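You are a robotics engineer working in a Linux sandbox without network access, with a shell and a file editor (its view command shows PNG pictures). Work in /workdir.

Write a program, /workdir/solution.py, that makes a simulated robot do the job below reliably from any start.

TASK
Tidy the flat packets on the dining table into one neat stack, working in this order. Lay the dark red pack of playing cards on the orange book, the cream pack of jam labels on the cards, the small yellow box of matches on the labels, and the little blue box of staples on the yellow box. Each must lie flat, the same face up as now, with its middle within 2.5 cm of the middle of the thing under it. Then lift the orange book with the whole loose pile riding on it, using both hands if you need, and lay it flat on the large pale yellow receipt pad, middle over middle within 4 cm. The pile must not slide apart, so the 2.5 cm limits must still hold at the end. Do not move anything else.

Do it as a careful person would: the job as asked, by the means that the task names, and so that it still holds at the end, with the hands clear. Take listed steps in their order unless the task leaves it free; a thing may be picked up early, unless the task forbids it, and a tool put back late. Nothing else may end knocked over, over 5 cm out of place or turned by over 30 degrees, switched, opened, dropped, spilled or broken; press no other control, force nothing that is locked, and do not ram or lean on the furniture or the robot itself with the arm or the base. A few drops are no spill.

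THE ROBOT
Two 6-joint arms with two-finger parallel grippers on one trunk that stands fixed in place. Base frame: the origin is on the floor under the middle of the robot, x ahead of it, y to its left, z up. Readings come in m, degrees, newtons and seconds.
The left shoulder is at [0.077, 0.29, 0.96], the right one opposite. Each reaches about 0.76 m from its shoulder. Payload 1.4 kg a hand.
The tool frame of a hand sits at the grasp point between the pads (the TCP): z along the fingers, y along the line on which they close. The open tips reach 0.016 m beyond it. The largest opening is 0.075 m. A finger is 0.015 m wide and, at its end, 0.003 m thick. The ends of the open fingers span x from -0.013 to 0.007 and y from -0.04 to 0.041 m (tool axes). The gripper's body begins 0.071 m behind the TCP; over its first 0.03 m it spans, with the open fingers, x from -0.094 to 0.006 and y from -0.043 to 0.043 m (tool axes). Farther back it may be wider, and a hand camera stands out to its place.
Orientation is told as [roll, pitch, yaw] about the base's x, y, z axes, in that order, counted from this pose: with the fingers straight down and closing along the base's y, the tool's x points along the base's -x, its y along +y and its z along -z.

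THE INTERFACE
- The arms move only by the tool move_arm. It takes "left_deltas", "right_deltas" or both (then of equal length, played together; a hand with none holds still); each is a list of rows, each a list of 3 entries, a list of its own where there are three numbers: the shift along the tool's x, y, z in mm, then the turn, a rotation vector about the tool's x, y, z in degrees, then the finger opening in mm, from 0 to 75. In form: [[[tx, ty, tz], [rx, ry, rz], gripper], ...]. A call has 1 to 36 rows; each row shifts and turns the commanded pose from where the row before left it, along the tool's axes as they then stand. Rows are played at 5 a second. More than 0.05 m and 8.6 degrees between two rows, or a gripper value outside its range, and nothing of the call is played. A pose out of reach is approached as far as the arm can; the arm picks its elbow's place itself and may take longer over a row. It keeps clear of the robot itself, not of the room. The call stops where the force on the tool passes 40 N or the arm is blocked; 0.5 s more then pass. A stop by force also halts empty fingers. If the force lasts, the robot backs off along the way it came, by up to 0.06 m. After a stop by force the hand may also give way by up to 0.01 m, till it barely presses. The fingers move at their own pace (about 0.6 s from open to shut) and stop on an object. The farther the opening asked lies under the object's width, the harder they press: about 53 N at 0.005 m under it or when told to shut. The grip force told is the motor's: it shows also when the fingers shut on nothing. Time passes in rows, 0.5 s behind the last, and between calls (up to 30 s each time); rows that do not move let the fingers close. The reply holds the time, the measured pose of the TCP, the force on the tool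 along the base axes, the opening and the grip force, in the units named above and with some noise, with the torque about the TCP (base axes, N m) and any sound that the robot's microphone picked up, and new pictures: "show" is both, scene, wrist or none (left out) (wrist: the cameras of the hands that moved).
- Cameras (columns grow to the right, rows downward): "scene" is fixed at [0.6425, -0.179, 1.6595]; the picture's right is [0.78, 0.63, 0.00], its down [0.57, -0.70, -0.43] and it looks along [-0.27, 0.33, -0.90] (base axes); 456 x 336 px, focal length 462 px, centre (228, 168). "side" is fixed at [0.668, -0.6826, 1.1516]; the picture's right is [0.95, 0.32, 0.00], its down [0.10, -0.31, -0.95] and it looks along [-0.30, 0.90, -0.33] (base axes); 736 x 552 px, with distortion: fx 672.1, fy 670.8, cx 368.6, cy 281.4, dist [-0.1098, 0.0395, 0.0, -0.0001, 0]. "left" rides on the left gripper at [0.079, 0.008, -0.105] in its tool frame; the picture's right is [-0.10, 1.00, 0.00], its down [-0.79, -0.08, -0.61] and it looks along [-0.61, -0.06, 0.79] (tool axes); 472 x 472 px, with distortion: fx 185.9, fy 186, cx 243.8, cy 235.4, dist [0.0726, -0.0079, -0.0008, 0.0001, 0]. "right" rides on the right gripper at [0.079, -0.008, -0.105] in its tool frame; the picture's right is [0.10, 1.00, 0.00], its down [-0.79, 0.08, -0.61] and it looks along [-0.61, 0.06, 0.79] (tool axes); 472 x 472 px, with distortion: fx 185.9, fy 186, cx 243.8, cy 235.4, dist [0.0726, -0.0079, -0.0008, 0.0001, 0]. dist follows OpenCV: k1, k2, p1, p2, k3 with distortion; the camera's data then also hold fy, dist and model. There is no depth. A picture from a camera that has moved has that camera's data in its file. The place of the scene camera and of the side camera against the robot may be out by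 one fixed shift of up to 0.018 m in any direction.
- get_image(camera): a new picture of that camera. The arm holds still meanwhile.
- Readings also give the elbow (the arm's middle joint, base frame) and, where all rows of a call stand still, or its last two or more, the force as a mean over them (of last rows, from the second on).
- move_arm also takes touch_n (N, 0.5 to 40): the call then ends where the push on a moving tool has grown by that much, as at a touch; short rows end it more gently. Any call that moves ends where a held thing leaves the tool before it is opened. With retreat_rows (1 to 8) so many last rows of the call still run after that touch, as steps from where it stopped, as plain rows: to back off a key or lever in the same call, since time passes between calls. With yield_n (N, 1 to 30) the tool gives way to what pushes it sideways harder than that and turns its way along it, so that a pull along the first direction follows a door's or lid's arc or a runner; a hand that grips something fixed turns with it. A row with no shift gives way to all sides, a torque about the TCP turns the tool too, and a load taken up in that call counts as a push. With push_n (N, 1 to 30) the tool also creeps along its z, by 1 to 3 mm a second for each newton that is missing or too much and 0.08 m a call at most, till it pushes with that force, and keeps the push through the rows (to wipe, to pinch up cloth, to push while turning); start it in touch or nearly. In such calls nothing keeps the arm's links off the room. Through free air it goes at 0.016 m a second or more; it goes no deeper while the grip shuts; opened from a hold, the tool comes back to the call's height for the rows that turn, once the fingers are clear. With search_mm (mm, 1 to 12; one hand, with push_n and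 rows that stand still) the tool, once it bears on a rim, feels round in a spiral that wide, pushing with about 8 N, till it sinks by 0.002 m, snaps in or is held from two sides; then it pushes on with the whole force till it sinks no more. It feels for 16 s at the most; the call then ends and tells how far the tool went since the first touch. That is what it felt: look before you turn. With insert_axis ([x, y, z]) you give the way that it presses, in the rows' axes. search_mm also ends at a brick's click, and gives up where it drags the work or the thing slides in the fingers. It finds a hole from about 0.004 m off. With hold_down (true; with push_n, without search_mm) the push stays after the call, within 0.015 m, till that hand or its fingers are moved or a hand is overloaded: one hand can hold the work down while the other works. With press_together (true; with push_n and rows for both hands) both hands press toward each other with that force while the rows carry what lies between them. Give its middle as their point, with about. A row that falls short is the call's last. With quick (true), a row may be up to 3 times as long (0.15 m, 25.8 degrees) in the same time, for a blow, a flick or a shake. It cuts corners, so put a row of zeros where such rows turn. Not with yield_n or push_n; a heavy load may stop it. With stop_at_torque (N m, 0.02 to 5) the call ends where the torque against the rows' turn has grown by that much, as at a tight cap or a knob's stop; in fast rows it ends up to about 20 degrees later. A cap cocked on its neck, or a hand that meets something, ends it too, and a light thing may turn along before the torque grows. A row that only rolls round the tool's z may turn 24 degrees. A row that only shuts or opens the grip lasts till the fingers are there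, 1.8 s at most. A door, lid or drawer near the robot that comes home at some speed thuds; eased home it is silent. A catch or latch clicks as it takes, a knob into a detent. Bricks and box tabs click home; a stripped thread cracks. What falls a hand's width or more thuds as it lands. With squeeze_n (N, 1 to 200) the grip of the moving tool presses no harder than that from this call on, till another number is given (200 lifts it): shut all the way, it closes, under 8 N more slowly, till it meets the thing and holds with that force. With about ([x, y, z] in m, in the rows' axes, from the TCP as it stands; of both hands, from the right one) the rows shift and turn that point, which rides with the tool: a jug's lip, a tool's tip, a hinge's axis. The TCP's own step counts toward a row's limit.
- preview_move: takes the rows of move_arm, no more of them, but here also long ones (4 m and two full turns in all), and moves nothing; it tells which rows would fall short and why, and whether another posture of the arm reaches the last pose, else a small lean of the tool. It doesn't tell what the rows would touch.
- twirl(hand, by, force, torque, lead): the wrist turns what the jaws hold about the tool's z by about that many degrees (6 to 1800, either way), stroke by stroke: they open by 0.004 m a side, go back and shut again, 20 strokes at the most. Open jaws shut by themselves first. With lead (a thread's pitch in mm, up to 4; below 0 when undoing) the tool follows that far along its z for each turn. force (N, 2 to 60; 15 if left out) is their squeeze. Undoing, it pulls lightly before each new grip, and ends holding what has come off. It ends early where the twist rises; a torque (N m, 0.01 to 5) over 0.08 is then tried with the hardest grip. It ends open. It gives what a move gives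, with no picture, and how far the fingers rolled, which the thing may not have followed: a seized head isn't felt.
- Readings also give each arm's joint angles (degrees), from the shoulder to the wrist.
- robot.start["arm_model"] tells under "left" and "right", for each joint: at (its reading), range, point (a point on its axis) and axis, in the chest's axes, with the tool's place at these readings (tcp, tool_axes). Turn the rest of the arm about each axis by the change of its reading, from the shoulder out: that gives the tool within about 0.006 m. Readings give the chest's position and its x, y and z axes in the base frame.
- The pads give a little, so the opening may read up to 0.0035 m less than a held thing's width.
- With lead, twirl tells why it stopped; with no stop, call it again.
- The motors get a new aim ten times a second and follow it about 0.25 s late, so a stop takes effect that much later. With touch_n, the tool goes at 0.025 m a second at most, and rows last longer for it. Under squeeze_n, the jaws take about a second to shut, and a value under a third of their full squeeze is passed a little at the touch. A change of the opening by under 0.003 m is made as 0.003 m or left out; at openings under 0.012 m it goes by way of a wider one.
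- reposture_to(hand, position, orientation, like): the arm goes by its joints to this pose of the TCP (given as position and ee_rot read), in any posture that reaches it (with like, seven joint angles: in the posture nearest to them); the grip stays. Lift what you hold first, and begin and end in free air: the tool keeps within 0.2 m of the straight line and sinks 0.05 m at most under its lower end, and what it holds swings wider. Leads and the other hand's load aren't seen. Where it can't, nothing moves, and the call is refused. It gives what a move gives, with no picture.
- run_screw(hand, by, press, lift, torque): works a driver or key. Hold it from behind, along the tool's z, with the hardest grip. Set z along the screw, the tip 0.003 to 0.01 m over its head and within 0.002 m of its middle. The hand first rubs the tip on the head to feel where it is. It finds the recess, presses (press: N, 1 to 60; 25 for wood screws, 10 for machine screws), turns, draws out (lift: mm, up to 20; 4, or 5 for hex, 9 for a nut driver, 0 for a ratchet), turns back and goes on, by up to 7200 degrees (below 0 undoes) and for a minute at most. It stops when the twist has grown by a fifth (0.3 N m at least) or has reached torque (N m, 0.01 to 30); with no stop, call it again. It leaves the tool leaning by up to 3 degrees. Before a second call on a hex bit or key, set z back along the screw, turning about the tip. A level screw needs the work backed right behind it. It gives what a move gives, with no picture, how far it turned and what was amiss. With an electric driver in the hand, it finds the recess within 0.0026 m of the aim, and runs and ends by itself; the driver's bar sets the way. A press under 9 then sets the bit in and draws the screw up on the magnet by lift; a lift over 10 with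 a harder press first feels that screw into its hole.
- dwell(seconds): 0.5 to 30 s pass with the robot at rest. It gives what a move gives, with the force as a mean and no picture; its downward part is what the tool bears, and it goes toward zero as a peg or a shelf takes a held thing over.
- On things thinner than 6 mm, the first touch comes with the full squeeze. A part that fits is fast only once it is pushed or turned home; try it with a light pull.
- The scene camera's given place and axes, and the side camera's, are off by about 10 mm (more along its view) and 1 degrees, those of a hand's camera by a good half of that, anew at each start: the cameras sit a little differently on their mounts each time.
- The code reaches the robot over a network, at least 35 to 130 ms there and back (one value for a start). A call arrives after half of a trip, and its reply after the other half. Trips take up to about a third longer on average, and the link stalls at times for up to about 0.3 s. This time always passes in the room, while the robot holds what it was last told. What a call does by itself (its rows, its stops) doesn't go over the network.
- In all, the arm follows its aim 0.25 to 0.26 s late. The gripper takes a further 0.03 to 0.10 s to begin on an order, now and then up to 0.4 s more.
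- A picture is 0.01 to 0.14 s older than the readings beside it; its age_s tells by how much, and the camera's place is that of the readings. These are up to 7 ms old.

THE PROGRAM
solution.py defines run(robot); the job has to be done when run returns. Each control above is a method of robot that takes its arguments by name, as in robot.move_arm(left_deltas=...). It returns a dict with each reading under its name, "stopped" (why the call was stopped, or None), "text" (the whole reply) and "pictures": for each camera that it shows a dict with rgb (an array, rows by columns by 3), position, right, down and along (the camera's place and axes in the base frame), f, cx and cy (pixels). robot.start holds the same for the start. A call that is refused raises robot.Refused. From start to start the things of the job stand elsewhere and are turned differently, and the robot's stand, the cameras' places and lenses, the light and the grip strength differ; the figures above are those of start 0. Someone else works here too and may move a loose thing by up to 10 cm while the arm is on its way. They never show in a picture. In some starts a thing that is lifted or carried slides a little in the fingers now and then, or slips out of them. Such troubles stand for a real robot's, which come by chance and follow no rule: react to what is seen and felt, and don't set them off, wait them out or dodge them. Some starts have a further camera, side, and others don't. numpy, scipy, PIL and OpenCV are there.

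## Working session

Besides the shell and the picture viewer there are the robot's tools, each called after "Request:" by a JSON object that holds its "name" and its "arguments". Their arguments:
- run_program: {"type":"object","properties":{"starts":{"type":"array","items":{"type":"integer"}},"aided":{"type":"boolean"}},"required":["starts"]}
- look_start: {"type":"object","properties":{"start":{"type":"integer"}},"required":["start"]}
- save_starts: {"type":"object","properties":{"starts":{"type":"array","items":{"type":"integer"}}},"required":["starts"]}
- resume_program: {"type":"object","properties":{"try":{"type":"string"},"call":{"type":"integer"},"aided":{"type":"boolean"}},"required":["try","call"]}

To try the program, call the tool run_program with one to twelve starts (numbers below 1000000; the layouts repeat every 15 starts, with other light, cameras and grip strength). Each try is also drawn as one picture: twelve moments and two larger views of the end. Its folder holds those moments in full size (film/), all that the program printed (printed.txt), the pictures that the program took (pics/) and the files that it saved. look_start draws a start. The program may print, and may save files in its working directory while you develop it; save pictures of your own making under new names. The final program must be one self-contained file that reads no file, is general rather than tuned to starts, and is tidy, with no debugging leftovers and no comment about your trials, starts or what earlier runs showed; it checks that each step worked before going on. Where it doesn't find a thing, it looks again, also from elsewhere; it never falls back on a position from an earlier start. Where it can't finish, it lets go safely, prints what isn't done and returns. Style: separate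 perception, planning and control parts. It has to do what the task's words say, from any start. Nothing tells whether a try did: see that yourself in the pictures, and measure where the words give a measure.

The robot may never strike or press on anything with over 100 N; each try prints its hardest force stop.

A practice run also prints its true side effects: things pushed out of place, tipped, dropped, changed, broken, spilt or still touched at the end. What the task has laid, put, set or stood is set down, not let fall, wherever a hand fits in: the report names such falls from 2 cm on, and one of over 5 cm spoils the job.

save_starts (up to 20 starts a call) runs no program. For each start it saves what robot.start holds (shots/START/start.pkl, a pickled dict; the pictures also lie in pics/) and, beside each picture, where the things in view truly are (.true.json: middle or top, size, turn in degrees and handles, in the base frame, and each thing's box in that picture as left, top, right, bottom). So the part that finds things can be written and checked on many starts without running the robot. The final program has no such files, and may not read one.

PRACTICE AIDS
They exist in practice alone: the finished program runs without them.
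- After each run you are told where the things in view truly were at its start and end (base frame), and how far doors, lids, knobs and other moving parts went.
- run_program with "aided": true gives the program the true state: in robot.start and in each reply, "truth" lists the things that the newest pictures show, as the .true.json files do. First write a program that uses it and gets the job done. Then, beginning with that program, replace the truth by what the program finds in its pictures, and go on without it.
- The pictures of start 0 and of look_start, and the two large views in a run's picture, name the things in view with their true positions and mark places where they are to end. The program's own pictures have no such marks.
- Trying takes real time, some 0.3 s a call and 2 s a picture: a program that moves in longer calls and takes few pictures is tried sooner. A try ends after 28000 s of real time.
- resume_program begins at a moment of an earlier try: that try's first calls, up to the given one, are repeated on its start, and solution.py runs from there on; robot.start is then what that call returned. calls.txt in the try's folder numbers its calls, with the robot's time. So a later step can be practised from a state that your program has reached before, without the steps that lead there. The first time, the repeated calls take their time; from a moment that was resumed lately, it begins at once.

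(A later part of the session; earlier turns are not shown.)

View /workdir/dev/m_scene.png

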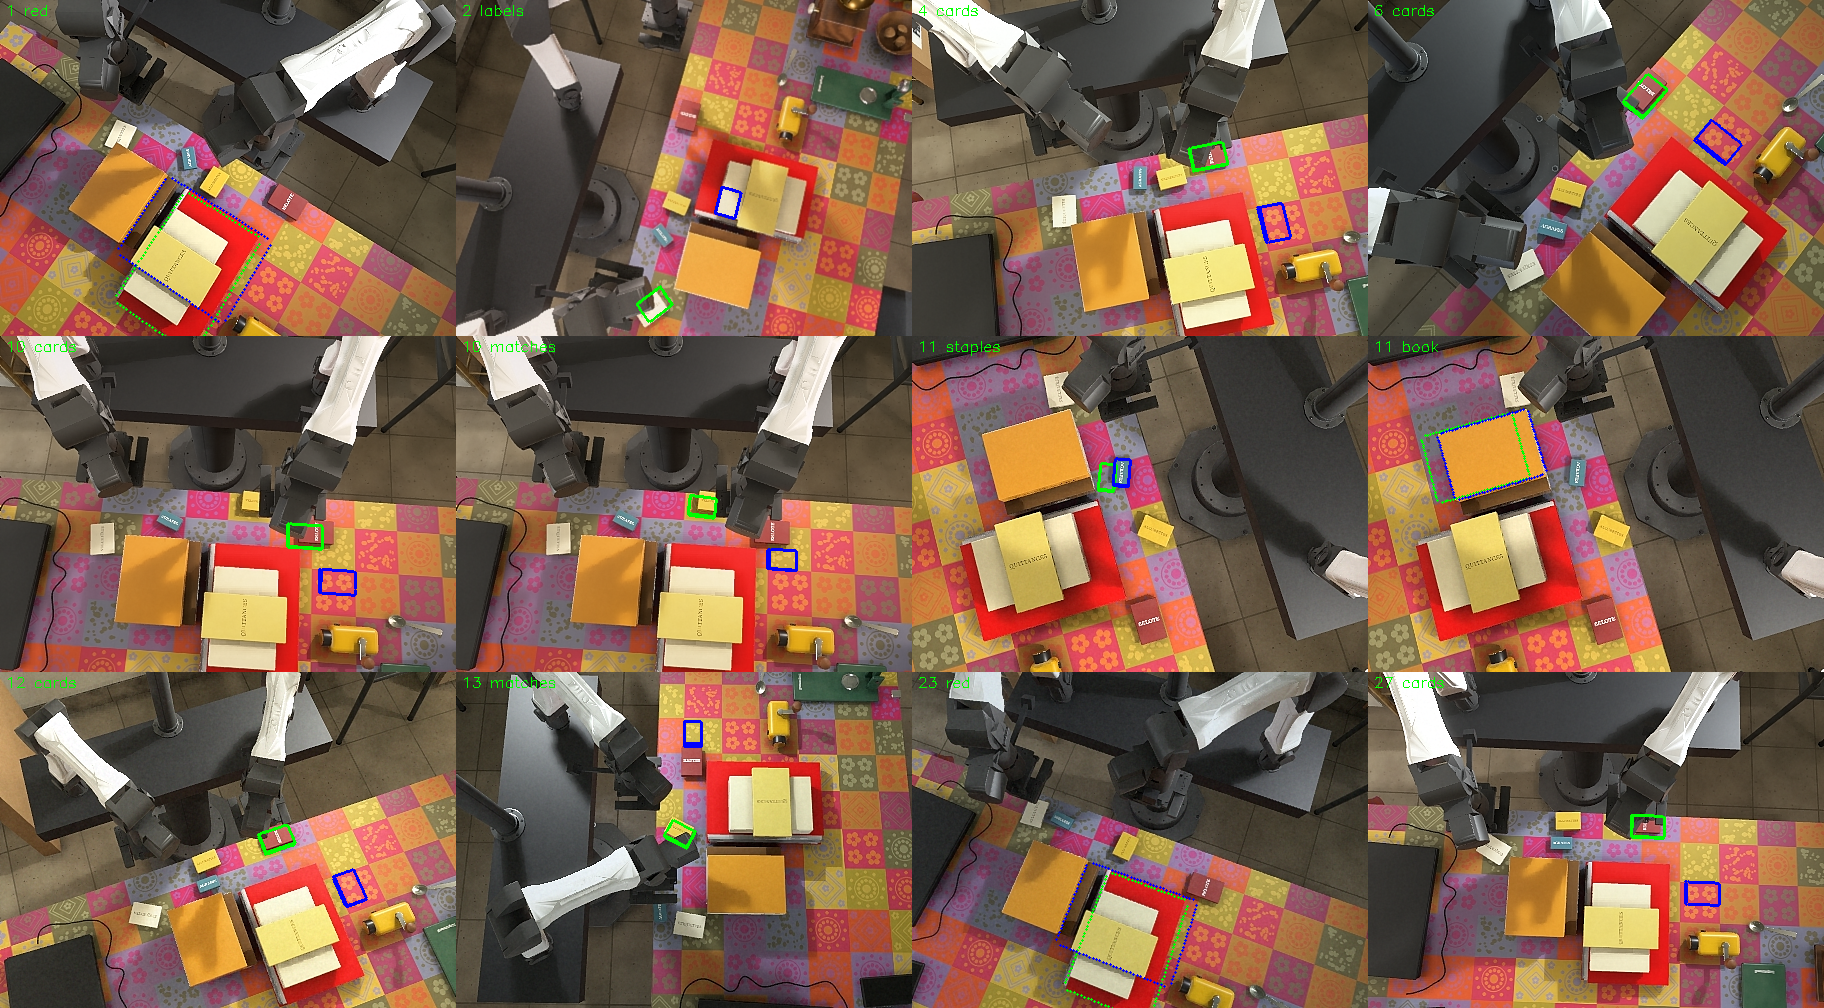

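View /workdir/dev/m_left.png

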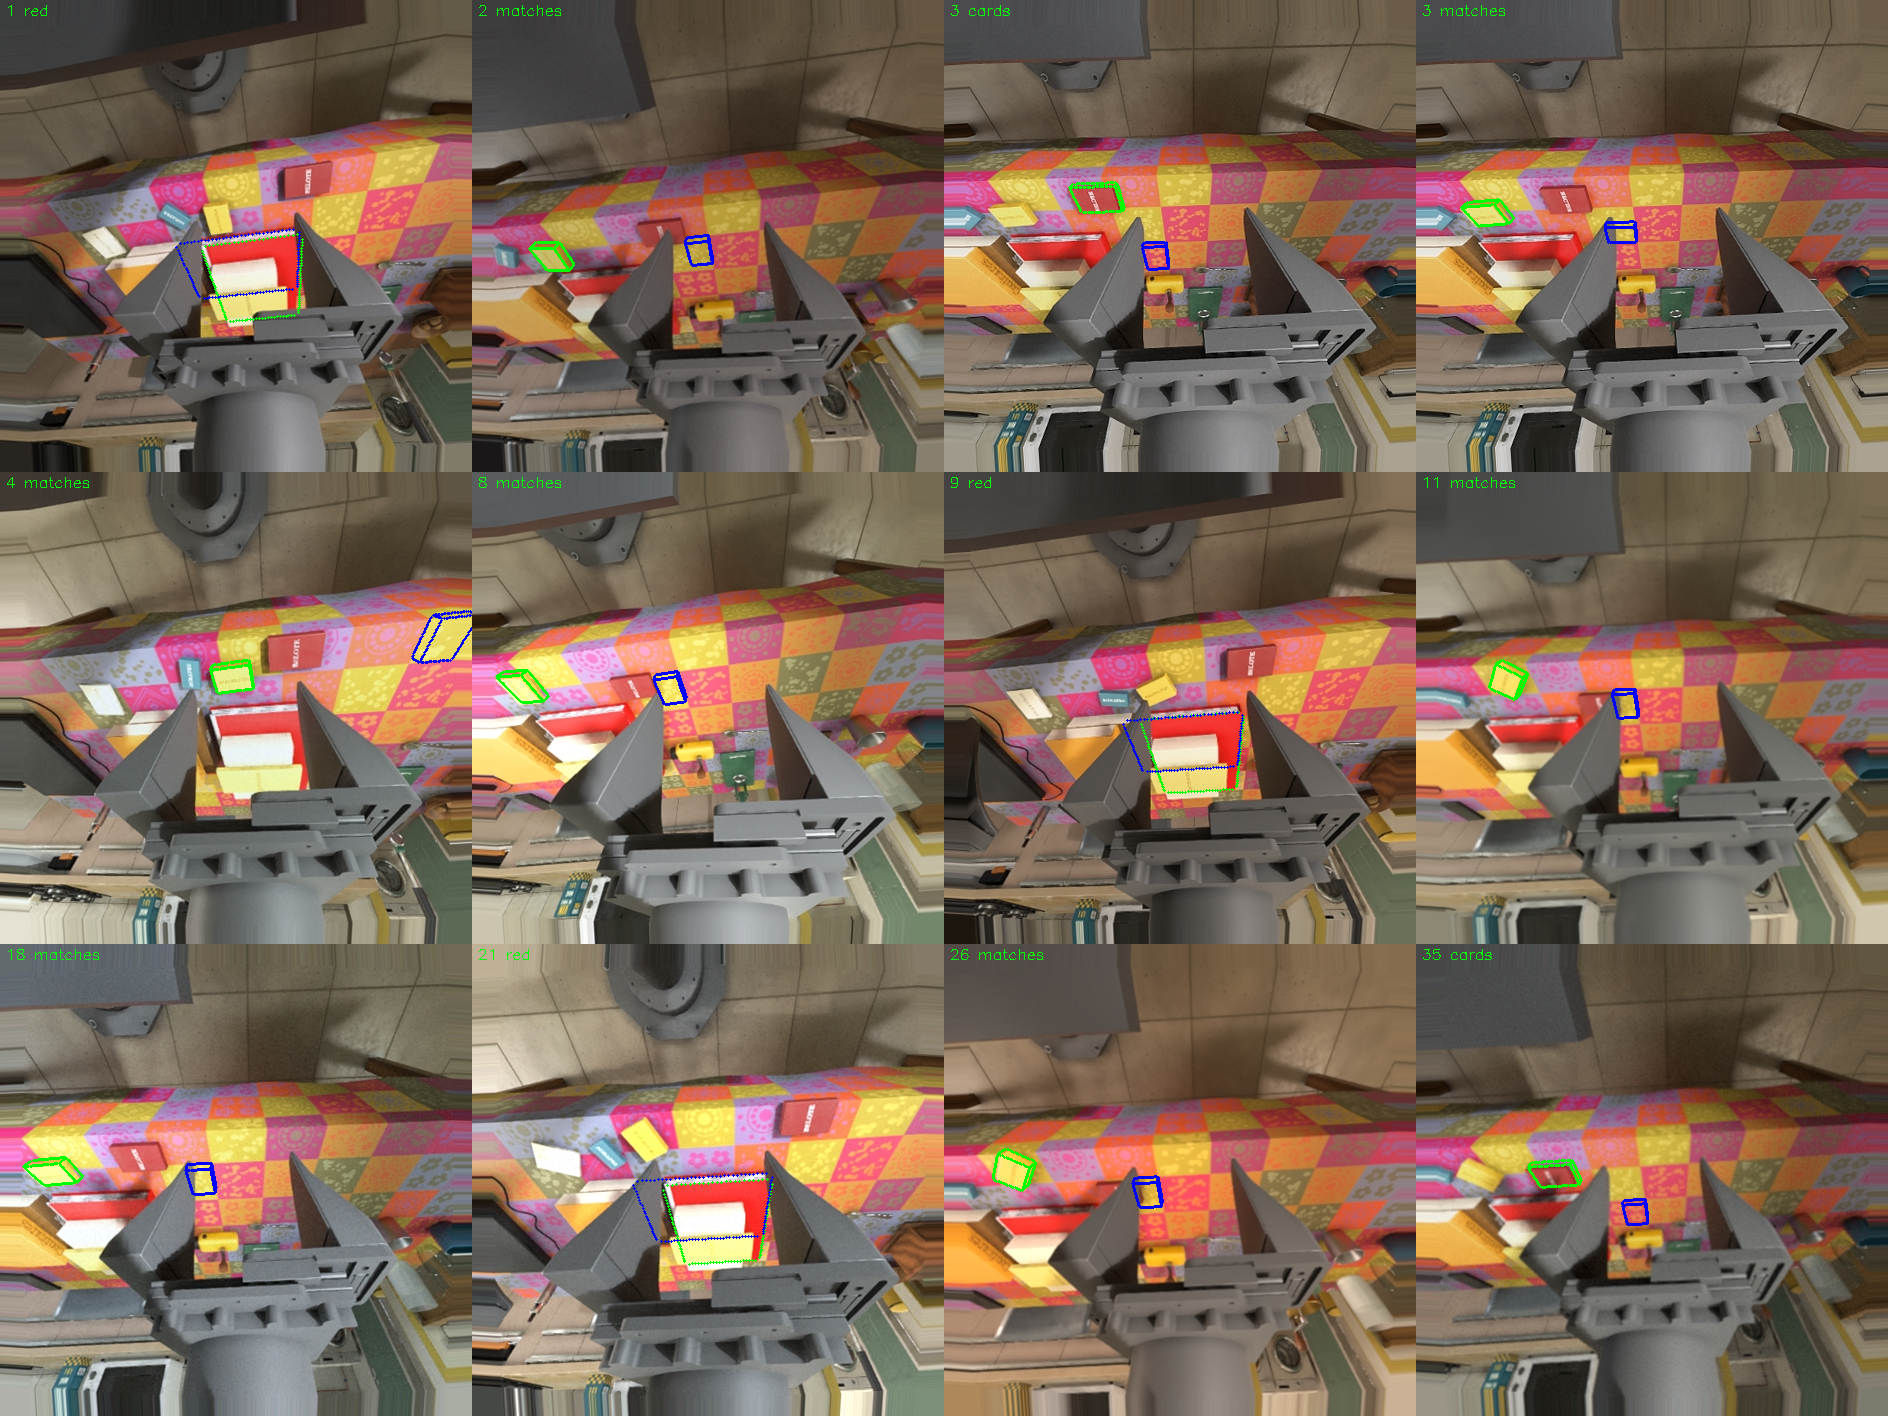

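```bash
cd /workdir; cat dev/e2.py; cat runs/003_start0/printed.txt | cut -c1-260; cat dev/e1.py; cat runs/002_start0/printed.txt | cut -c1-260
```

```text
def run(robot):
    L=Log(robot)
    def show(tag):
        o=L.call('get_image',camera='side',tag=tag)
        t=truth(o)
        for n in('confitures cookery book','pains cookery book','pad of rent receipts','conserves cookery book'):
            if n in t: print('    ',tag,n[:10],t[n]['centre'],t[n].get('yaw'),t[n].get('tilt'),t[n].get('foot_top_z'))
        return t
    try:
        h='right'
        T=truth(robot.start)
        b=np.array(T['confitures cookery book']['centre']); pad=np.array(T['pad of rent receipts']['centre'])
        head=68
        d=np.array([np.cos(np.radians(head)),np.sin(np.radians(head)),0])
        g=b-d*(0.075-0.024)/d[1]-d*0.016
        R=side_R(head)
        L.go(h,[0.45,-0.2,0.95],tool_R(20,40),tag='w1')
        L.go(h,g-d*0.06+[0,0,0.08],R,tag='w2',show='wrist'); show('w2')
        L.go(h,g-d*0.06+[0,0,0.0],R,60,tag='w3',show='wrist',step=0.01); show('w3')
        time_wait=L.call('dwell',seconds=2)
        t=show('w3b')
        b=np.array(t['confitures cookery book']['centre'])
        g=b-d*(0.075-0.024)/d[1]-d*0.016
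        L.go(h,g-d*0.06,R,60,tag='w3c',step=0.01)
        e=L.pose(h)[0]-L.cmd[h][0]
        L.go(h,g-[0,0,e[2]],R,60,tag='in',step=0.006,show='wrist'); show('in')
        L.go(h,*L.cmd[h],0,tag='shut',hold=2,show='wrist'); show('shut')
        for i in range(6):
            L.go(h,L.cmd[h][0]+[0,0,0.015],R,tag='lift',step=0.005,hold=1); show('lift')
        L.call('dwell',seconds=5); L.report(h,'dwell'); show('dwell')
        L.call('get_image',camera='right')
    finally:
        L.save()
w1           t=1.8 r p=[ 0.4517 -0.1989  0.948 ] err=[ 1.7  1.1 -2. ] rot=[-0.3  0.8 -0. ] F=[-0.2, 1.1, -0.5] M=[-0.04, 0.01, -0.09] open=0.0751 gf=0.0 q=[13.3, 4.9, 0.0, 112.8, 23.3, 85.8, -5.2] stop=None
w2           t=4.7 r p=[ 0.5224 -0.1614  0.8901] err=[1.5 0.1 2.1] rot=[-0.3 -0.1 -0.2] F=[-4.8, 0.3, 3.4] M=[-0.04, 0.04, -0.06] open=0.0751 gf=0.1 q=[-4.2, 55.8, 0.0, 107.2, -72.1, 18.0, 89.1] stop=None
     w2 confitures [0.57, -0.04, 0.808] 90.0 90 [0.79, 0.826]
     w2 pains cook [0.57, -0.01, 0.77] 90.0 90 [0.75, 0.79]
     w2 pad of ren [0.64, 0.18, 0.829] 180.0 0 [0.823, 0.835]
     w2 conserves  [0.64, 0.18, 0.803] 92.0 90 [0.783, 0.823]
w3           t=7.0 r p=[ 0.5217 -0.161   0.8178] err=[0.8 0.5 9.8] rot=[-0.1 -0.5  0. ] F=[-7.3, 0.6, 8.4] M=[0.0, 0.05, -0.05] open=0.0599 gf=0.0 q=[-4.1, 70.2, 0.0, 100.4, -81.1, 17.9, 89.9] stop=None
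     w3 confitures [0.57, -0.04, 0.808] 90.0 90 [0.79, 0.826]
     w3 pains cook [0.57, -0.01, 0.77] 90.0 90 [0.75, 0.79]
     w3 pad of ren [0.64, 0.18, 0.829] 180.0 0 [0.823, 0.835]
     w3 conserves  [0.64, 0.18, 0.803] 92.0 90 [0.783, 0.823]
     w3b confitures [0.57, -0.04, 0.808] 90.0 90 [0.79, 0.826]
     w3b pains cook [0.57, -0.01, 0.77] 90.0 90 [0.75, 0.79]
     w3b pad of ren [0.64, 0.18, 0.829] 180.0 0 [0.823, 0.835]
     w3b conserves  [0.64, 0.18, 0.803] 92.0 90 [0.783, 0.823]
w3c          t=10.5 r p=[ 0.5218 -0.161   0.8178] err=[0.9 0.5 9.8] rot=[-0.1 -0.5  0. ] F=[-5.9, 1.4, 7.0] M=[0.02, 0.04, -0.04] open=0.0599 gf=0.0 q=[-4.1, 70.2, 0.0, 100.4, -81.1, 17.9, 89.9] stop=None
in           t=13.3 r p=[ 0.5452 -0.1092  0.8099] err=[ 1.8 -3.4 11.7] rot=[ 0.3 -1.4  0.3] F=[-3.7, -2.2, 4.7] M=[-0.1, 0.04, 0.04] open=0.0597 gf=0.1 q=[2.5, 74.7, 0.0, 91.5, -78.3, 24.1, 90.7] stop=None
     in confitures [0.57, -0.04, 0.808] 90.0 90 [0.79, 0.826]
     in pains cook [0.57, -0.01, 0.77] 90.0 90 [0.75, 0.79]
     in pad of ren [0.64, 0.18, 0.829] 180.0 0 [0.823, 0.835]
     in conserves  [0.64, 0.18, 0.803] 92.0 90 [0.783, 0.823]
shut         t=14.9 r p=[ 0.5456 -0.1079  0.8117] err=[ 2.2 -2.1 13.5] rot=[1.3 1.  0.5] F=[-3.8, -1.6, 6.0] M=[-0.12, 0.35, -0.11] open=0.0359 gf=53.2 q=[2.6, 74.8, 0.0, 91.2, -78.1, 24.1, 93.3] stop=None
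     shut confitures [0.57, -0.04, 0.808] 82.0 90 [0.79, 0.826]
     shut pains cook [0.57, -0.01, 0.77] 70.0 90 [0.75, 0.79]
     shut pad of ren [0.64, 0.18, 0.829] 180.0 0 [0.823, 0.835]
     shut conserves  [0.64, 0.18, 0.803] 92.0 90 [0.783, 0.823]
lift         t=16.6 r p=[ 0.5447 -0.1081  0.8132] err=[ 1.3 -2.3 -0. ] rot=[1.2 1.4 0.2] F=[3.6, -1.3, -2.9] M=[0.41, 0.09, 0.16] open=0.0359 gf=52.8 q=[2.6, 74.1, 0.0, 92.1, -77.7, 24.4, 92.9] stop=None
     lift confitures [0.569, -0.04, 0.808] -69.0 90 [0.79, 0.826]
     lift pains cook [0.57, -0.01, 0.77] -41.0 90 [0.75, 0.79]
     lift pad of ren [0.64, 0.18, 0.829] 180.0 0 [0.823, 0.835]
     lift conserves  [0.64, 0.18, 0.803] 92.0 90 [0.783, 0.823]
lift         t=18.2 r p=[ 0.5421 -0.1076  0.8163] err=[ -1.3  -1.8 -11.9] rot=[ 0.2  1.6 -0.4] F=[3.7, -0.9, -5.4] M=[0.32, -0.11, 0.06] open=0.0359 gf=53.4 q=[2.7, 71.8, 0.0, 94.8, -75.6, 25.1, 90.6] stop=None
     lift confitures [0.568, -0.04, 0.809] -91.0 90 [0.79, 0.829]
     lift pains cook [0.57, -0.01, 0.77] -96.0 90 [0.75, 0.79]
     lift pad of ren [0.64, 0.18, 0.829] 180.0 0 [0.823, 0.835]
     lift conserves  [0.64, 0.18, 0.803] 92.0 90 [0.783, 0.823]
lift         t=19.9 r p=[ 0.5402 -0.1071  0.8202] err=[ -3.2  -1.3 -23. ] rot=[-0.8  1.8 -0.7] F=[2.8, 0.3, -8.0] M=[-0.06, -0.24, 0.01] open=0.0359 gf=53.1 q=[2.8, 69.7, 0.0, 96.7, -73.1, 25.5, 88.4] stop=None
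     lift confitures [0.567, -0.04, 0.811] -93.0 90 [0.79, 0.832]
     lift pains cook [0.57, -0.01, 0.77] -141.0 90 [0.75, 0.79]
     lift pad of ren [0.64, 0.18, 0.829] 180.0 0 [0.823, 0.835]
     lift conserves  [0.64, 0.18, 0.803] 92.0 90 [0.783, 0.823]
lift         t=21.5 r p=[ 0.5385 -0.1072  0.8262] err=[ -4.9  -1.4 -32. ] rot=[-1.   4.1 -1.1] F=[3.2, 0.2, -9.9] M=[-0.18, -0.12, -0.02] open=0.0359 gf=52.2 q=[2.8, 67.4, 0.0, 98.7, -70.6, 26.0, 88.3] stop=None
     lift confitures [0.565, -0.04, 0.815] -135.0 88 [0.79, 0.84]
     lift pains cook [0.57, -0.01, 0.77] -140.0 90 [0.75, 0.79]
     lift pad of ren [0.64, 0.18, 0.829] 180.0 0 [0.823, 0.835]
     lift conserves  [0.64, 0.18, 0.803] 92.0 90 [0.783, 0.823]
lift         t=23.1 r p=[ 0.5367 -0.1074  0.8321] err=[ -6.7  -1.6 -41.1] rot=[-1.1  6.4 -1.2] F=[3.1, 0.6, -11.1] M=[-0.32, 0.03, -0.03] open=0.0359 gf=52.7 q=[2.8, 65.3, 0.0, 100.2, -67.5, 26.1, 88.3] stop=None
     lift confitures [0.563, -0.04, 0.82] -152.0 85 [0.79, 0.849]
     lift pains cook [0.57, -0.01, 0.77] -136.0 90 [0.75, 0.79]
     lift pad of ren [0.64, 0.18, 0.829] 180.0 0 [0.823, 0.835]
     lift conserves  [0.64, 0.18, 0.803] 92.0 90 [0.783, 0.823]
lift         t=24.7 r p=[ 0.5375 -0.1071  0.8395] err=[ -5.9  -1.3 -48.7] rot=[-1.3  8.7 -1.6] F=[4.5, -1.1, -11.8] M=[-0.49, 0.12, 0.02] open=0.0359 gf=53.1 q=[2.9, 63.0, 0.0, 101.3, -64.1, 26.6, 88.3] stop=None
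     lift confitures [0.564, -0.04, 0.825] -159.0 83 [0.791, 0.859]
     lift pains cook [0.57, -0.01, 0.77] -138.0 90 [0.75, 0.79]
     lift pad of ren [0.64, 0.18, 0.829] 180.0 0 [0.823, 0.835]
     lift conserves  [0.64, 0.18, 0.803] 92.0 90 [0.783, 0.823]
dwell        t=30.4 r p=[ 0.5374 -0.107   0.8397] err=[ -6.   -1.2 -48.5] rot=[-1.3  8.7 -1.6] F=[2.9, 0.1, -12.1] M=[-0.46, 0.15, 0.0] open=0.0359 gf=53.1 q=[2.9, 63.0, 0.0, 101.3, -64.1, 26.6, 88.3] stop=None
     dwell confitures [0.563, -0.04, 0.825] -159.0 83 [0.791, 0.859]
     dwell pains cook [0.57, -0.01, 0.77] -138.0 90 [0.75, 0.79]
     dwell pad of ren [0.64, 0.18, 0.829] 180.0 0 [0.823, 0.835]
     dwell conserves  [0.64, 0.18, 0.803] 92.0 90 [0.783, 0.823]
def run(robot):
    L=Log(robot)
    print(type(robot.start['truth']), robot.start['truth'][:1])
    try:
        h='right'
        for i in range(3): L.go(h,*L.cmd[h],tag='zero')
        o=L.go(h,[0.40,-0.15,0.90],tool_R(0,0),tag='a',show='both')
        print(o['text'])
        for i in range(3): L.go(h,*L.cmd[h],tag='zero')
        for i in range(4): L.go(h,L.cmd[h][0]+[0.002,0,0],L.cmd[h][1],tag='+2x')
        for i in range(4): L.go(h,L.cmd[h][0]+[0,0.002,0],L.cmd[h][1],tag='+2y')
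        for i in range(6): L.go(h,L.cmd[h][0]+[0,0,0.002],L.cmd[h][1],tag='+2z')
        for i in range(6): L.go(h,L.cmd[h][0]+[0,0,-0.002],L.cmd[h][1],tag='-2z')
        L.go(h,[0.40,-0.15,0.84],tool_R(0,30),tag='b',show='wrist')
        L.go(h,[0.40,-0.15,0.84],tool_R(52,30),tag='c',show='wrist')
        L.go(h,[0.386,-0.152,0.80],tool_R(52,30),tag='d',show='wrist')
        L.call('get_image',camera='side')
        L.go(h,[0.40,-0.15,0.92],tool_R(30,30),tag='e',show='wrist')
        L.go(h,[0.55,-0.06,0.90],tool_R(30,33),tag='f',show='wrist')
        L.call('get_image',camera='side')
        L.go(h,[0.45,-0.25,0.90],tool_R(0,30),tag='g',show='wrist')
        L.go(h,[0.45,-0.25,0.79],tool_R(0,30),tag='h',show='wrist')
        for i in range(14): L.go(h,L.cmd[h][0]+[0,0,-0.003],L.cmd[h][1],tag='-3z',hold=1)
        L.call('get_image',camera='side')
        L.call('get_image',camera='right')
        L.go(h,[0.45,-0.25,0.80],tool_R(0,30),tag='i')
        L.go(h,[0.45,-0.25,0.74],tool_R(0,30),tag='touch',touch_n=3,step=0.004)
        print(L.last['text'])
        L.go(h,*L.cmd[h],tag='zero')
        L.go(h,L.cmd[h][0]+[0,0,0.1],L.cmd[h][1],tag='up')
        h='left'
        L.go(h,[0.426,0.174,0.86],tool_R(-90,30),tag='l1',show='both')
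        L.call('get_image',camera='side')
    finally:
        L.save()
<class 'list'> [{'name': 'pack of playing cards', 'centre': [0.426, 0.174, 0.758], 'size': [0.06, 0.09, 0.016], 'yaw': 180.0, 'tilt': 0, 'foot_top_z': [0.75, 0.766]}]
zero         t=0.8 r p=[ 0.3036 -0.1379  0.9673] err=[0.1 0.  0. ] rot=[-0.   0.   0.1] F=[1.3, 0.5, 0.9] M=[-0.03, -0.01, 0.01] open=0.0751 gf=0.0 q=[29.3, 12.5, 0.0, 93.6, 73.6, 89.7, 29.2] stop=None
zero         t=1.5 r p=[ 0.3036 -0.1379  0.9673] err=[0.1 0.  0. ] rot=[-0.   0.   0.1] F=[0.3, 0.8, 0.0] M=[-0.01, -0.01, 0.0] open=0.0751 gf=0.0 q=[29.3, 12.5, 0.0, 93.6, 73.6, 89.7, 29.2] stop=None
zero         t=2.3 r p=[ 0.3036 -0.1379  0.9673] err=[0.1 0.  0. ] rot=[-0.   0.   0.1] F=[0.5, 0.0, -0.4] M=[-0.01, 0.0, 0.02] open=0.0751 gf=0.0 q=[29.3, 12.5, 0.0, 93.6, 73.6, 89.7, 29.2] stop=None
a            t=3.6 r p=[ 0.3981 -0.148   0.9022] err=[-1.9  2.   2.2] rot=[ 0.1 -0.  -0.1] F=[-8.8, -3.3, -2.0] M=[0.04, -0.01, 0.0] open=0.0751 gf=0.0 q=[21.6, 32.5, 0.0, 80.4, 67.0, 89.9, 21.7] stop=None
time_s: 3.6
left_position: [0.3024, 0.1386, 0.9669]
left_ee_rot: [-0.2, 0.3, -0.1]
left_ft_force: [-0.3, 0.2, 0.5]
left_moment: [0.01, -0.01, -0.02]
left_opening: 0.0751
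left_grip_force: 0.0
left_joint angles: [29.2, 12.5, 0.0, 93.6, 73.9, 89.7, 29.1]
left_elbow: [0.1272, 0.2621, 1.2181]
right_position: [0.3981, -0.148, 0.9022]
right_ee_rot: [0.1, 0.0, -0.1]
right_ft_force: [-8.8, -3.3, -2.0]
right_moment: [0.04, -0.01, 0.0]
right_opening: 0.0751
right_grip_force: 0.0
right_joint angles: [21.6, 32.5, 0.0, 80.4, 67.0, 89.9, 21.7]
right_elbow: [0.21, -0.2399, 1.1831]
right joints allow a turn about the tool's z of: [100.0, -140.0]
chest position: [-0.0, -0.0002, 0.96]
chest axes: [[1.0, 0.0, 0.0], [0.0, 1.0, 0.0], [0.0, 0.0, 1.0]]
zero         t=4.4 r p=[ 0.3991 -0.1485  0.9025] err=[-0.9  1.5  2.5] rot=[ 0.2 -0.2 -0.2] F=[-3.6, -1.7, 0.1] M=[0.03, 0.03, -0.06] open=0.0751 gf=0.0 q=[21.5, 32.5, 0.0, 80.3, 66.9, 89.9, 21.7] stop=None
zero         t=5.2 r p=[ 0.3991 -0.1485  0.9025] err=[-0.9  1.5  2.5] rot=[ 0.2 -0.2 -0.2] F=[-3.9, -1.1, -0.8] M=[0.02, -0.03, -0.06] open=0.0751 gf=0.1 q=[21.5, 32.5, 0.0, 80.3, 66.9, 89.9, 21.7] stop=None
zero         t=6.0 r p=[ 0.3991 -0.1486  0.9025] err=[-0.9  1.4  2.5] rot=[ 0.2 -0.2 -0.2] F=[-2.6, -1.3, -0.9] M=[0.01, 0.01, -0.02] open=0.0751 gf=0.1 q=[21.5, 32.5, 0.0, 80.3, 66.9, 89.9, 21.7] stop=None
+2x          t=6.8 r p=[ 0.4004 -0.1484  0.9023] err=[-1.6  1.6  2.3] rot=[ 0.2 -0.1 -0.1] F=[-7.0, -2.1, -1.0] M=[0.0, -0.01, -0.07] open=0.0751 gf=0.0 q=[21.4, 32.9, 0.0, 79.8, 67.2, 89.9, 21.6] stop=None
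+2x          t=7.6 r p=[ 0.4027 -0.1482  0.9025] err=[-1.3  1.8  2.5] rot=[ 0.2 -0.2 -0.1] F=[-5.8, -1.6, -2.1] M=[0.01, -0.04, -0.05] open=0.0751 gf=0.0 q=[21.4, 33.3, 0.0, 79.1, 67.4, 89.9, 21.5] stop=None
+2x          t=8.3 r p=[ 0.4048 -0.1488  0.9024] err=[-1.2  1.2  2.4] rot=[ 0.2 -0.2 -0.2] F=[-5.0, -1.2, -0.7] M=[0.02, -0.02, -0.03] open=0.0751 gf=0.0 q=[21.2, 33.7, 0.0, 78.4, 67.6, 89.9, 21.4] stop=None
+2x          t=9.1 r p=[ 0.4064 -0.1482  0.9026] err=[-1.6  1.8  2.6] rot=[ 0.2 -0.2 -0.2] F=[-4.4, -1.0, -0.3] M=[0.03, 0.0, 0.01] open=0.0751 gf=0.0 q=[21.2, 34.1, 0.0, 77.8, 67.9, 89.9, 21.3] stop=None
+2y          t=9.9 r p=[ 0.4074 -0.1473  0.9028] err=[-0.6  0.7  2.8] rot=[ 0.2 -0.2 -0.1] F=[-4.5, -0.8, -0.5] M=[0.04, -0.03, -0.04] open=0.0751 gf=0.1 q=[21.2, 34.4, 0.0, 77.3, 68.1, 89.9, 21.4] stop=None
+2y          t=10.6 r p=[ 0.4072 -0.1465  0.9021] err=[-0.8 -0.5  2.1] rot=[ 0.2 -0.1  0. ] F=[-3.8, -1.5, -1.9] M=[0.05, -0.02, 0.02] open=0.0751 gf=0.1 q=[21.4, 34.5, 0.0, 77.2, 68.1, 89.9, 21.4] stop=None
+2y          t=11.4 r p=[ 0.4076 -0.1454  0.9024] err=[-0.4 -1.4  2.4] rot=[ 0.2 -0.1  0.1] F=[-4.2, -2.3, 0.0] M=[0.04, -0.03, 0.01] open=0.0751 gf=0.1 q=[21.5, 34.8, 0.0, 76.8, 68.3, 89.9, 21.4] stop=None
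+2y          t=12.1 r p=[ 0.4081 -0.1442  0.9026] err=[ 0.1 -2.2  2.6] rot=[ 0.2 -0.1  0. ] F=[-4.0, -3.4, -0.3] M=[-0.03, -0.01, 0.03] open=0.0751 gf=0.0 q=[21.6, 34.9, 0.0, 76.5, 68.4, 89.9, 21.6] stop=None
+2z          t=12.9 r p=[ 0.4074 -0.1437  0.9037] err=[-0.6 -1.7  1.7] rot=[0.2 0.  0.1] F=[-4.4, -2.3, -1.7] M=[0.02, -0.03, 0.01] open=0.0751 gf=0.1 q=[21.7, 34.9, 0.0, 76.3, 68.8, 89.8, 21.6] stop=None
+2z          t=13.7 r p=[ 0.4087 -0.1435  0.9058] err=[ 0.7 -1.5  1.8] rot=[ 0.2 -0.2  0.1] F=[-4.3, -2.2, -0.6] M=[0.05, -0.01, 0.04] open=0.0751 gf=0.0 q=[21.7, 35.0, 0.0, 75.6, 69.1, 89.8, 21.6] stop=None
+2z          t=14.4 r p=[ 0.408  -0.1437  0.9063] err=[-0.  -1.7  0.3] rot=[0.2 0.  0.1] F=[-4.1, -2.0, -0.3] M=[0.0, -0.03, 0.04] open=0.0751 gf=0.0 q=[21.7, 35.0, 0.0, 75.5, 69.5, 89.8, 21.6] stop=None
+2z          t=15.3 r p=[ 0.4076 -0.1435  0.9085] err=[-0.4 -1.5  0.5] rot=[0.1 0.1 0.1] F=[-8.2, -4.0, -2.2] M=[0.02, -0.07, 0.06] open=0.0751 gf=0.0 q=[21.7, 35.0, 0.0, 75.0, 70.1, 89.8, 21.6] stop=None
+2z          t=16.0 r p=[ 0.4081 -0.1433  0.9104] err=[ 0.1 -1.3  0.4] rot=[0.1 0.  0.1] F=[-4.6, -2.6, -2.0] M=[-0.01, 0.0, 0.04] open=0.0751 gf=0.0 q=[21.7, 35.0, 0.0, 74.6, 70.4, 89.9, 21.6] stop=None
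+2z          t=16.8 r p=[ 0.4072 -0.1433  0.9114] err=[-0.8 -1.3 -0.6] rot=[0.1 0.2 0.1] F=[-3.2, -2.3, -1.3] M=[0.02, -0.06, 0.05] open=0.0751 gf=0.1 q=[21.8, 35.0, 0.0, 74.5, 70.7, 89.8, 21.7] stop=None
-2z          t=17.6 r p=[ 0.4075 -0.1433  0.9112] err=[-0.5 -1.3  1.2] rot=[0.1 0.2 0.1] F=[-2.7, -2.4, -0.7] M=[0.01, 0.02, 0.07] open=0.0751 gf=0.0 q=[21.8, 35.0, 0.0, 74.5, 70.7, 89.8, 21.7] stop=None
-2z          t=18.3 r p=[ 0.4084 -0.1426  0.9107] err=[ 0.4 -0.6  2.7] rot=[0.2 0.  0.1] F=[-0.5, 0.3, 1.0] M=[-0.01, 0.04, 0.02] open=0.0751 gf=0.1 q=[21.8, 35.0, 0.0, 74.5, 70.4, 89.8, 21.7] stop=None
-2z          t=19.1 r p=[ 0.4092 -0.1425  0.91  ] err=[ 1.2 -0.5  4. ] rot=[ 0.2 -0.2  0.1] F=[0.8, -0.8, 0.6] M=[-0.01, 0.08, 0.09] open=0.0751 gf=0.0 q=[21.8, 35.0, 0.0, 74.7, 70.0, 89.9, 21.7] stop=None
-2z          t=19.8 r p=[ 0.4087 -0.1426  0.9077] err=[ 0.7 -0.6  3.7] rot=[ 0.2 -0.1  0.1] F=[0.1, -0.2, 0.9] M=[-0.05, 0.04, 0.04] open=0.0751 gf=0.1 q=[21.8, 35.0, 0.0, 75.2, 69.6, 89.9, 21.7] stop=None
-2z          t=20.6 r p=[ 0.4096 -0.1421  0.9061] err=[ 1.6 -0.1  4.1] rot=[ 0.3 -0.5  0.1] F=[4.3, 2.1, 2.4] M=[-0.01, 0.01, -0.01] open=0.0751 gf=0.0 q=[21.8, 35.0, 0.0, 75.5, 69.0, 89.9, 21.7] stop=None
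-2z          t=21.3 r p=[ 0.4097 -0.1422  0.9045] err=[ 1.7 -0.2  4.5] rot=[ 0.3 -0.4  0.1] F=[1.5, -0.7, 1.1] M=[0.01, 0.02, 0.02] open=0.0751 gf=0.0 q=[21.8, 35.0, 0.0, 75.8, 68.7, 89.9, 21.7] stop=None
b            t=22.7 r p=[ 0.3995 -0.1511  0.8385] err=[-0.5 -1.1 -1.5] rot=[-0.2  0.8  0.2] F=[7.6, 1.6, -1.7] M=[0.04, 0.11, 0.03] open=0.0751 gf=0.1 q=[26.7, 15.7, 0.0, 122.6, 15.3, 102.7, 23.5] stop=None
c            t=24.8 r p=[ 0.3999 -0.1485  0.8422] err=[-0.1  1.5  2.2] rot=[ 0.1 -0.5 -0.2] F=[1.1, 1.4, 0.8] M=[-0.04, 0.06, -0.09] open=0.0751 gf=0.1 q=[20.4, 15.1, 0.0, 122.6, 15.5, 75.0, -27.8] stop=None
d            t=25.8 r p=[ 0.389  -0.1509  0.804 ] err=[3.  1.1 4. ] rot=[ 0.2 -0.7 -0.1] F=[2.6, 0.6, 1.3] M=[-0.05, 0.1, 0.04] open=0.0751 gf=0.2 q=[20.7, 18.7, 0.0, 128.9, 5.4, 75.1, -27.8] stop=None
e            t=27.4 r p=[ 0.3986 -0.1511  0.9152] err=[-1.4 -1.1 -4.8] rot=[-0.2  0.5  0.2] F=[-0.5, -1.4, -2.2] M=[0.03, -0.07, 0.07] open=0.0751 gf=0.0 q=[22.9, 6.5, 0.0, 114.9, 29.3, 86.3, -6.4] stop=None
f            t=29.2 r p=[ 0.5506 -0.0604  0.9038] err=[ 0.6 -0.4  3.8] rot=[ 0.2 -0.6  0. ] F=[-11.0, -5.1, -1.8] M=[0.04, -0.06, 0.09] open=0.0751 gf=0.1 q=[25.6, 42.6, 0.0, 67.0, 36.8, 87.6, -3.7] stop=None
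g            t=31.4 r p=[ 0.4501 -0.2476  0.8976] err=[ 0.1  2.4 -2.4] rot=[-0.1  0.4  0.9] F=[6.5, 0.6, 0.2] M=[-0.01, 0.08, 0.06] open=0.0751 gf=0.0 q=[8.5, 12.7, 0.0, 111.8, 26.2, 93.9, 6.7] stop=None
h            t=32.8 r p=[ 0.4532 -0.2472  0.7961] err=[3.2 2.8 6.1] rot=[ 0.1 -0.7  0.8] F=[-1.1, -0.6, 3.3] M=[-0.02, 0.08, 0.11] open=0.0751 gf=0.1 q=[8.5, 24.8, 0.0, 122.8, 2.0, 93.9, 6.8] stop=None
-3z          t=33.8 r p=[ 0.4523 -0.2474  0.7924] err=[2.3 2.6 5.4] rot=[ 0.1 -0.4  0.8] F=[-0.2, -0.9, 1.6] M=[0.02, 0.04, 0.1] open=0.0751 gf=0.1 q=[8.5, 25.3, 0.0, 123.0, 1.5, 93.9, 6.8] stop=None
-3z          t=34.8 r p=[ 0.4526 -0.2479  0.7891] err=[2.6 2.1 5.1] rot=[ 0.1 -0.4  0.7] F=[-0.7, -0.1, 0.9] M=[-0.03, 0.06, 0.07] open=0.0751 gf=0.2 q=[8.5, 25.9, 0.0, 123.0, 0.9, 93.9, 6.8] stop=None
-3z          t=35.8 r p=[ 0.4535 -0.2481  0.7865] err=[3.5 1.9 5.5] rot=[ 0.1 -0.6  0.7] F=[-0.7, -0.1, 2.2] M=[0.0, 0.04, 0.08] open=0.0751 gf=0.1 q=[8.4, 26.4, 0.0, 123.1, 0.1, 93.9, 6.8] stop=None
-3z          t=36.7 r p=[ 0.4535 -0.248   0.7837] err=[3.5 2.  5.7] rot=[ 0.1 -0.5  0.7] F=[0.1, 0.4, 1.5] M=[0.03, 0.09, 0.05] open=0.0751 gf=0.1 q=[8.4, 26.8, 0.0, 123.2, -0.2, 93.9, 6.8] stop=None
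-3z          t=37.7 r p=[ 0.4527 -0.2472  0.7805] err=[2.7 2.8 5.5] rot=[ 0.1 -0.5  0.8] F=[1.3, -0.3, 2.7] M=[0.02, 0.07, 0.07] open=0.0751 gf=0.0 q=[8.5, 27.3, 0.0, 123.6, -1.1, 93.9, 6.8] stop=None
-3z          t=38.6 r p=[ 0.4533 -0.2478  0.7772] err=[3.3 2.2 5.2] rot=[ 0.1 -0.5  0.7] F=[0.4, -0.9, 2.2] M=[-0.03, 0.03, 0.04] open=0.0751 gf=0.1 q=[8.4, 27.9, 0.0, 123.6, -1.8, 93.9, 6.8] stop=None
-3z          t=39.6 r p=[ 0.4526 -0.2481  0.7735] err=[2.6 1.9 4.5] rot=[ 0.1 -0.4  0.7] F=[0.5, 0.2, 2.1] M=[0.01, 0.07, -0.01] open=0.0751 gf=0.0 q=[8.4, 28.4, 0.0, 123.8, -2.5, 93.9, 6.8] stop=None
-3z          t=40.6 r p=[ 0.4525 -0.248   0.7709] err=[2.5 2.  4.9] rot=[ 0.1 -0.5  0.7] F=[0.2, -0.1, 1.8] M=[0.03, 0.1, 0.06] open=0.0751 gf=0.0 q=[8.4, 28.9, 0.0, 124.0, -3.2, 93.9, 6.8] stop=None
-3z          t=41.5 r p=[ 0.453  -0.2479  0.7694] err=[3.  2.1 6.4] rot=[ 0.1 -0.6  0.7] F=[-0.7, 0.0, 3.9] M=[0.07, 0.12, 0.06] open=0.0748 gf=0.0 q=[8.4, 29.2, 0.0, 124.0, -3.6, 93.9, 6.8] stop=None
-3z          t=42.5 r p=[ 0.453  -0.2478  0.7691] err=[3.  2.2 9.1] rot=[ 0.1 -0.7  0.7] F=[-1.6, -0.6, 6.4] M=[0.25, 0.06, 0.11] open=0.0748 gf=0.0 q=[8.4, 29.2, 0.0, 124.1, -3.8, 93.9, 6.8] stop=None
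-3z          t=43.5 r p=[ 0.4529 -0.2474  0.7689] err=[ 2.9  2.6 11.9] rot=[ 0.1 -0.6  0.7] F=[-3.7, -0.2, 9.6] M=[0.24, 0.16, 0.14] open=0.0748 gf=0.0 q=[8.5, 29.2, 0.0, 124.1, -3.8, 93.9, 6.8] stop=None
-3z          t=44.4 r p=[ 0.4529 -0.2468  0.7686] err=[ 2.9  3.2 14.6] rot=[ 0.1 -0.6  0.8] F=[-4.8, -0.9, 11.6] M=[0.27, 0.17, 0.2] open=0.0748 gf=0.1 q=[8.6, 29.3, 0.0, 124.1, -3.9, 93.9, 6.8] stop=None
-3z          t=45.4 r p=[ 0.453  -0.2473  0.7684] err=[ 3.   2.7 17.4] rot=[ 0.2 -0.7  0.7] F=[-5.0, -1.2, 13.6] M=[0.36, 0.22, 0.21] open=0.0748 gf=0.0 q=[8.5, 29.3, 0.0, 124.2, -4.0, 93.8, 6.8] stop=None
-3z          t=46.4 r p=[ 0.453  -0.2471  0.7681] err=[ 3.   2.9 20.1] rot=[ 0.3 -0.7  0.7] F=[-6.7, -1.4, 15.0] M=[0.41, 0.26, 0.21] open=0.0748 gf=0.1 q=[8.4, 29.4, 0.0, 124.2, -4.1, 93.6, 6.8] stop=None
i            t=47.5 r p=[ 0.4477 -0.2477  0.7955] err=[-2.3  2.3 -4.5] rot=[-0.   1.   0.5] F=[0.7, -1.3, -2.8] M=[0.06, 0.0, 0.09] open=0.0751 gf=0.0 q=[8.5, 24.6, 0.0, 122.4, 4.1, 93.8, 7.0] stop=None
touch        t=48.7 r p=[ 0.451  -0.2476  0.7955] err=[ 1.   2.4 55.5] rot=[0.1 0.1 0.4] F=[0.8, -0.9, -0.3] M=[0.01, 0.03, 0.09] open=0.0751 gf=0.0 q=[8.5, 24.8, 0.0, 122.5, 3.0, 94.0, 7.0] stop=stopped in row 4 (right hand): the force on the tool changed by 
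time_s: 48.7
left_position: [0.3024, 0.1385, 0.967]
left_ee_rot: [-0.3, 0.3, -0.1]
left_ft_force: [0.4, 0.7, 0.0]
left_moment: [-0.03, 0.0, 0.01]
left_opening: 0.0751
left_grip_force: 0.0
left_joint angles: [29.2, 12.5, 0.0, 93.6, 74.0, 89.7, 29.1]
left_elbow: [0.1272, 0.2621, 1.2181]
right_position: [0.451, -0.2476, 0.7955]
right_ee_rot: [0.1, -29.9, 0.4]
right_ft_force: [0.8, -0.9, -0.3]
right_moment: [0.01, 0.03, 0.09]
right_opening: 0.0751
right_grip_force: 0.0
right_joint angles: [8.5, 24.8, 0.0, 122.5, 3.0, 94.0, 7.0]
right_elbow: [0.189, -0.281, 1.1999]
right joints allow a turn about the tool's z of: [110.0, -130.0]
chest position: [-0.0, -0.0002, 0.96]
chest axes: [[1.0, 0.0, 0.0], [0.0, 1.0, 0.0], [0.0, 0.0, 1.0]]
stopped in row 4 (right hand): the force on the tool changed by as much as was asked; the commanded pose now lies on the row's line, as far along as the tool got
zero         t=49.7 r p=[ 0.4512 -0.2483  0.7956] err=[ 1.2  1.7 55.6] rot=[0.1 0.  0.4] F=[1.1, 0.8, -0.7] M=[0.0, -0.02, 0.06] open=0.0751 gf=0.0 q=[8.4, 24.8, 0.0, 122.5, 3.0, 93.9, 7.0] stop=None
up           t=51.1 r p=[ 0.4476 -0.2491  0.8884] err=[-2.4  0.9 48.4] rot=[-0.1  0.8  0.4] F=[-0.3, -0.3, -2.8] M=[0.02, -0.06, 0.01] open=0.0751 gf=0.1 q=[8.4, 13.2, 0.0, 113.2, 24.6, 93.9, 7.0] stop=None
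l1           t=54.0 l p=[0.4248 0.1739 0.8634] err=[-1.2 -0.1  3.4] rot=[ 0.1 -0.4  0.2] F=[-3.8, -0.8, -0.5] M=[0.06, 0.03, 0.06] open=0.0751 gf=0.0 q=[12.6, 24.6, 0.0, 101.9, 45.8, 61.0, -75.3] stop=None
```

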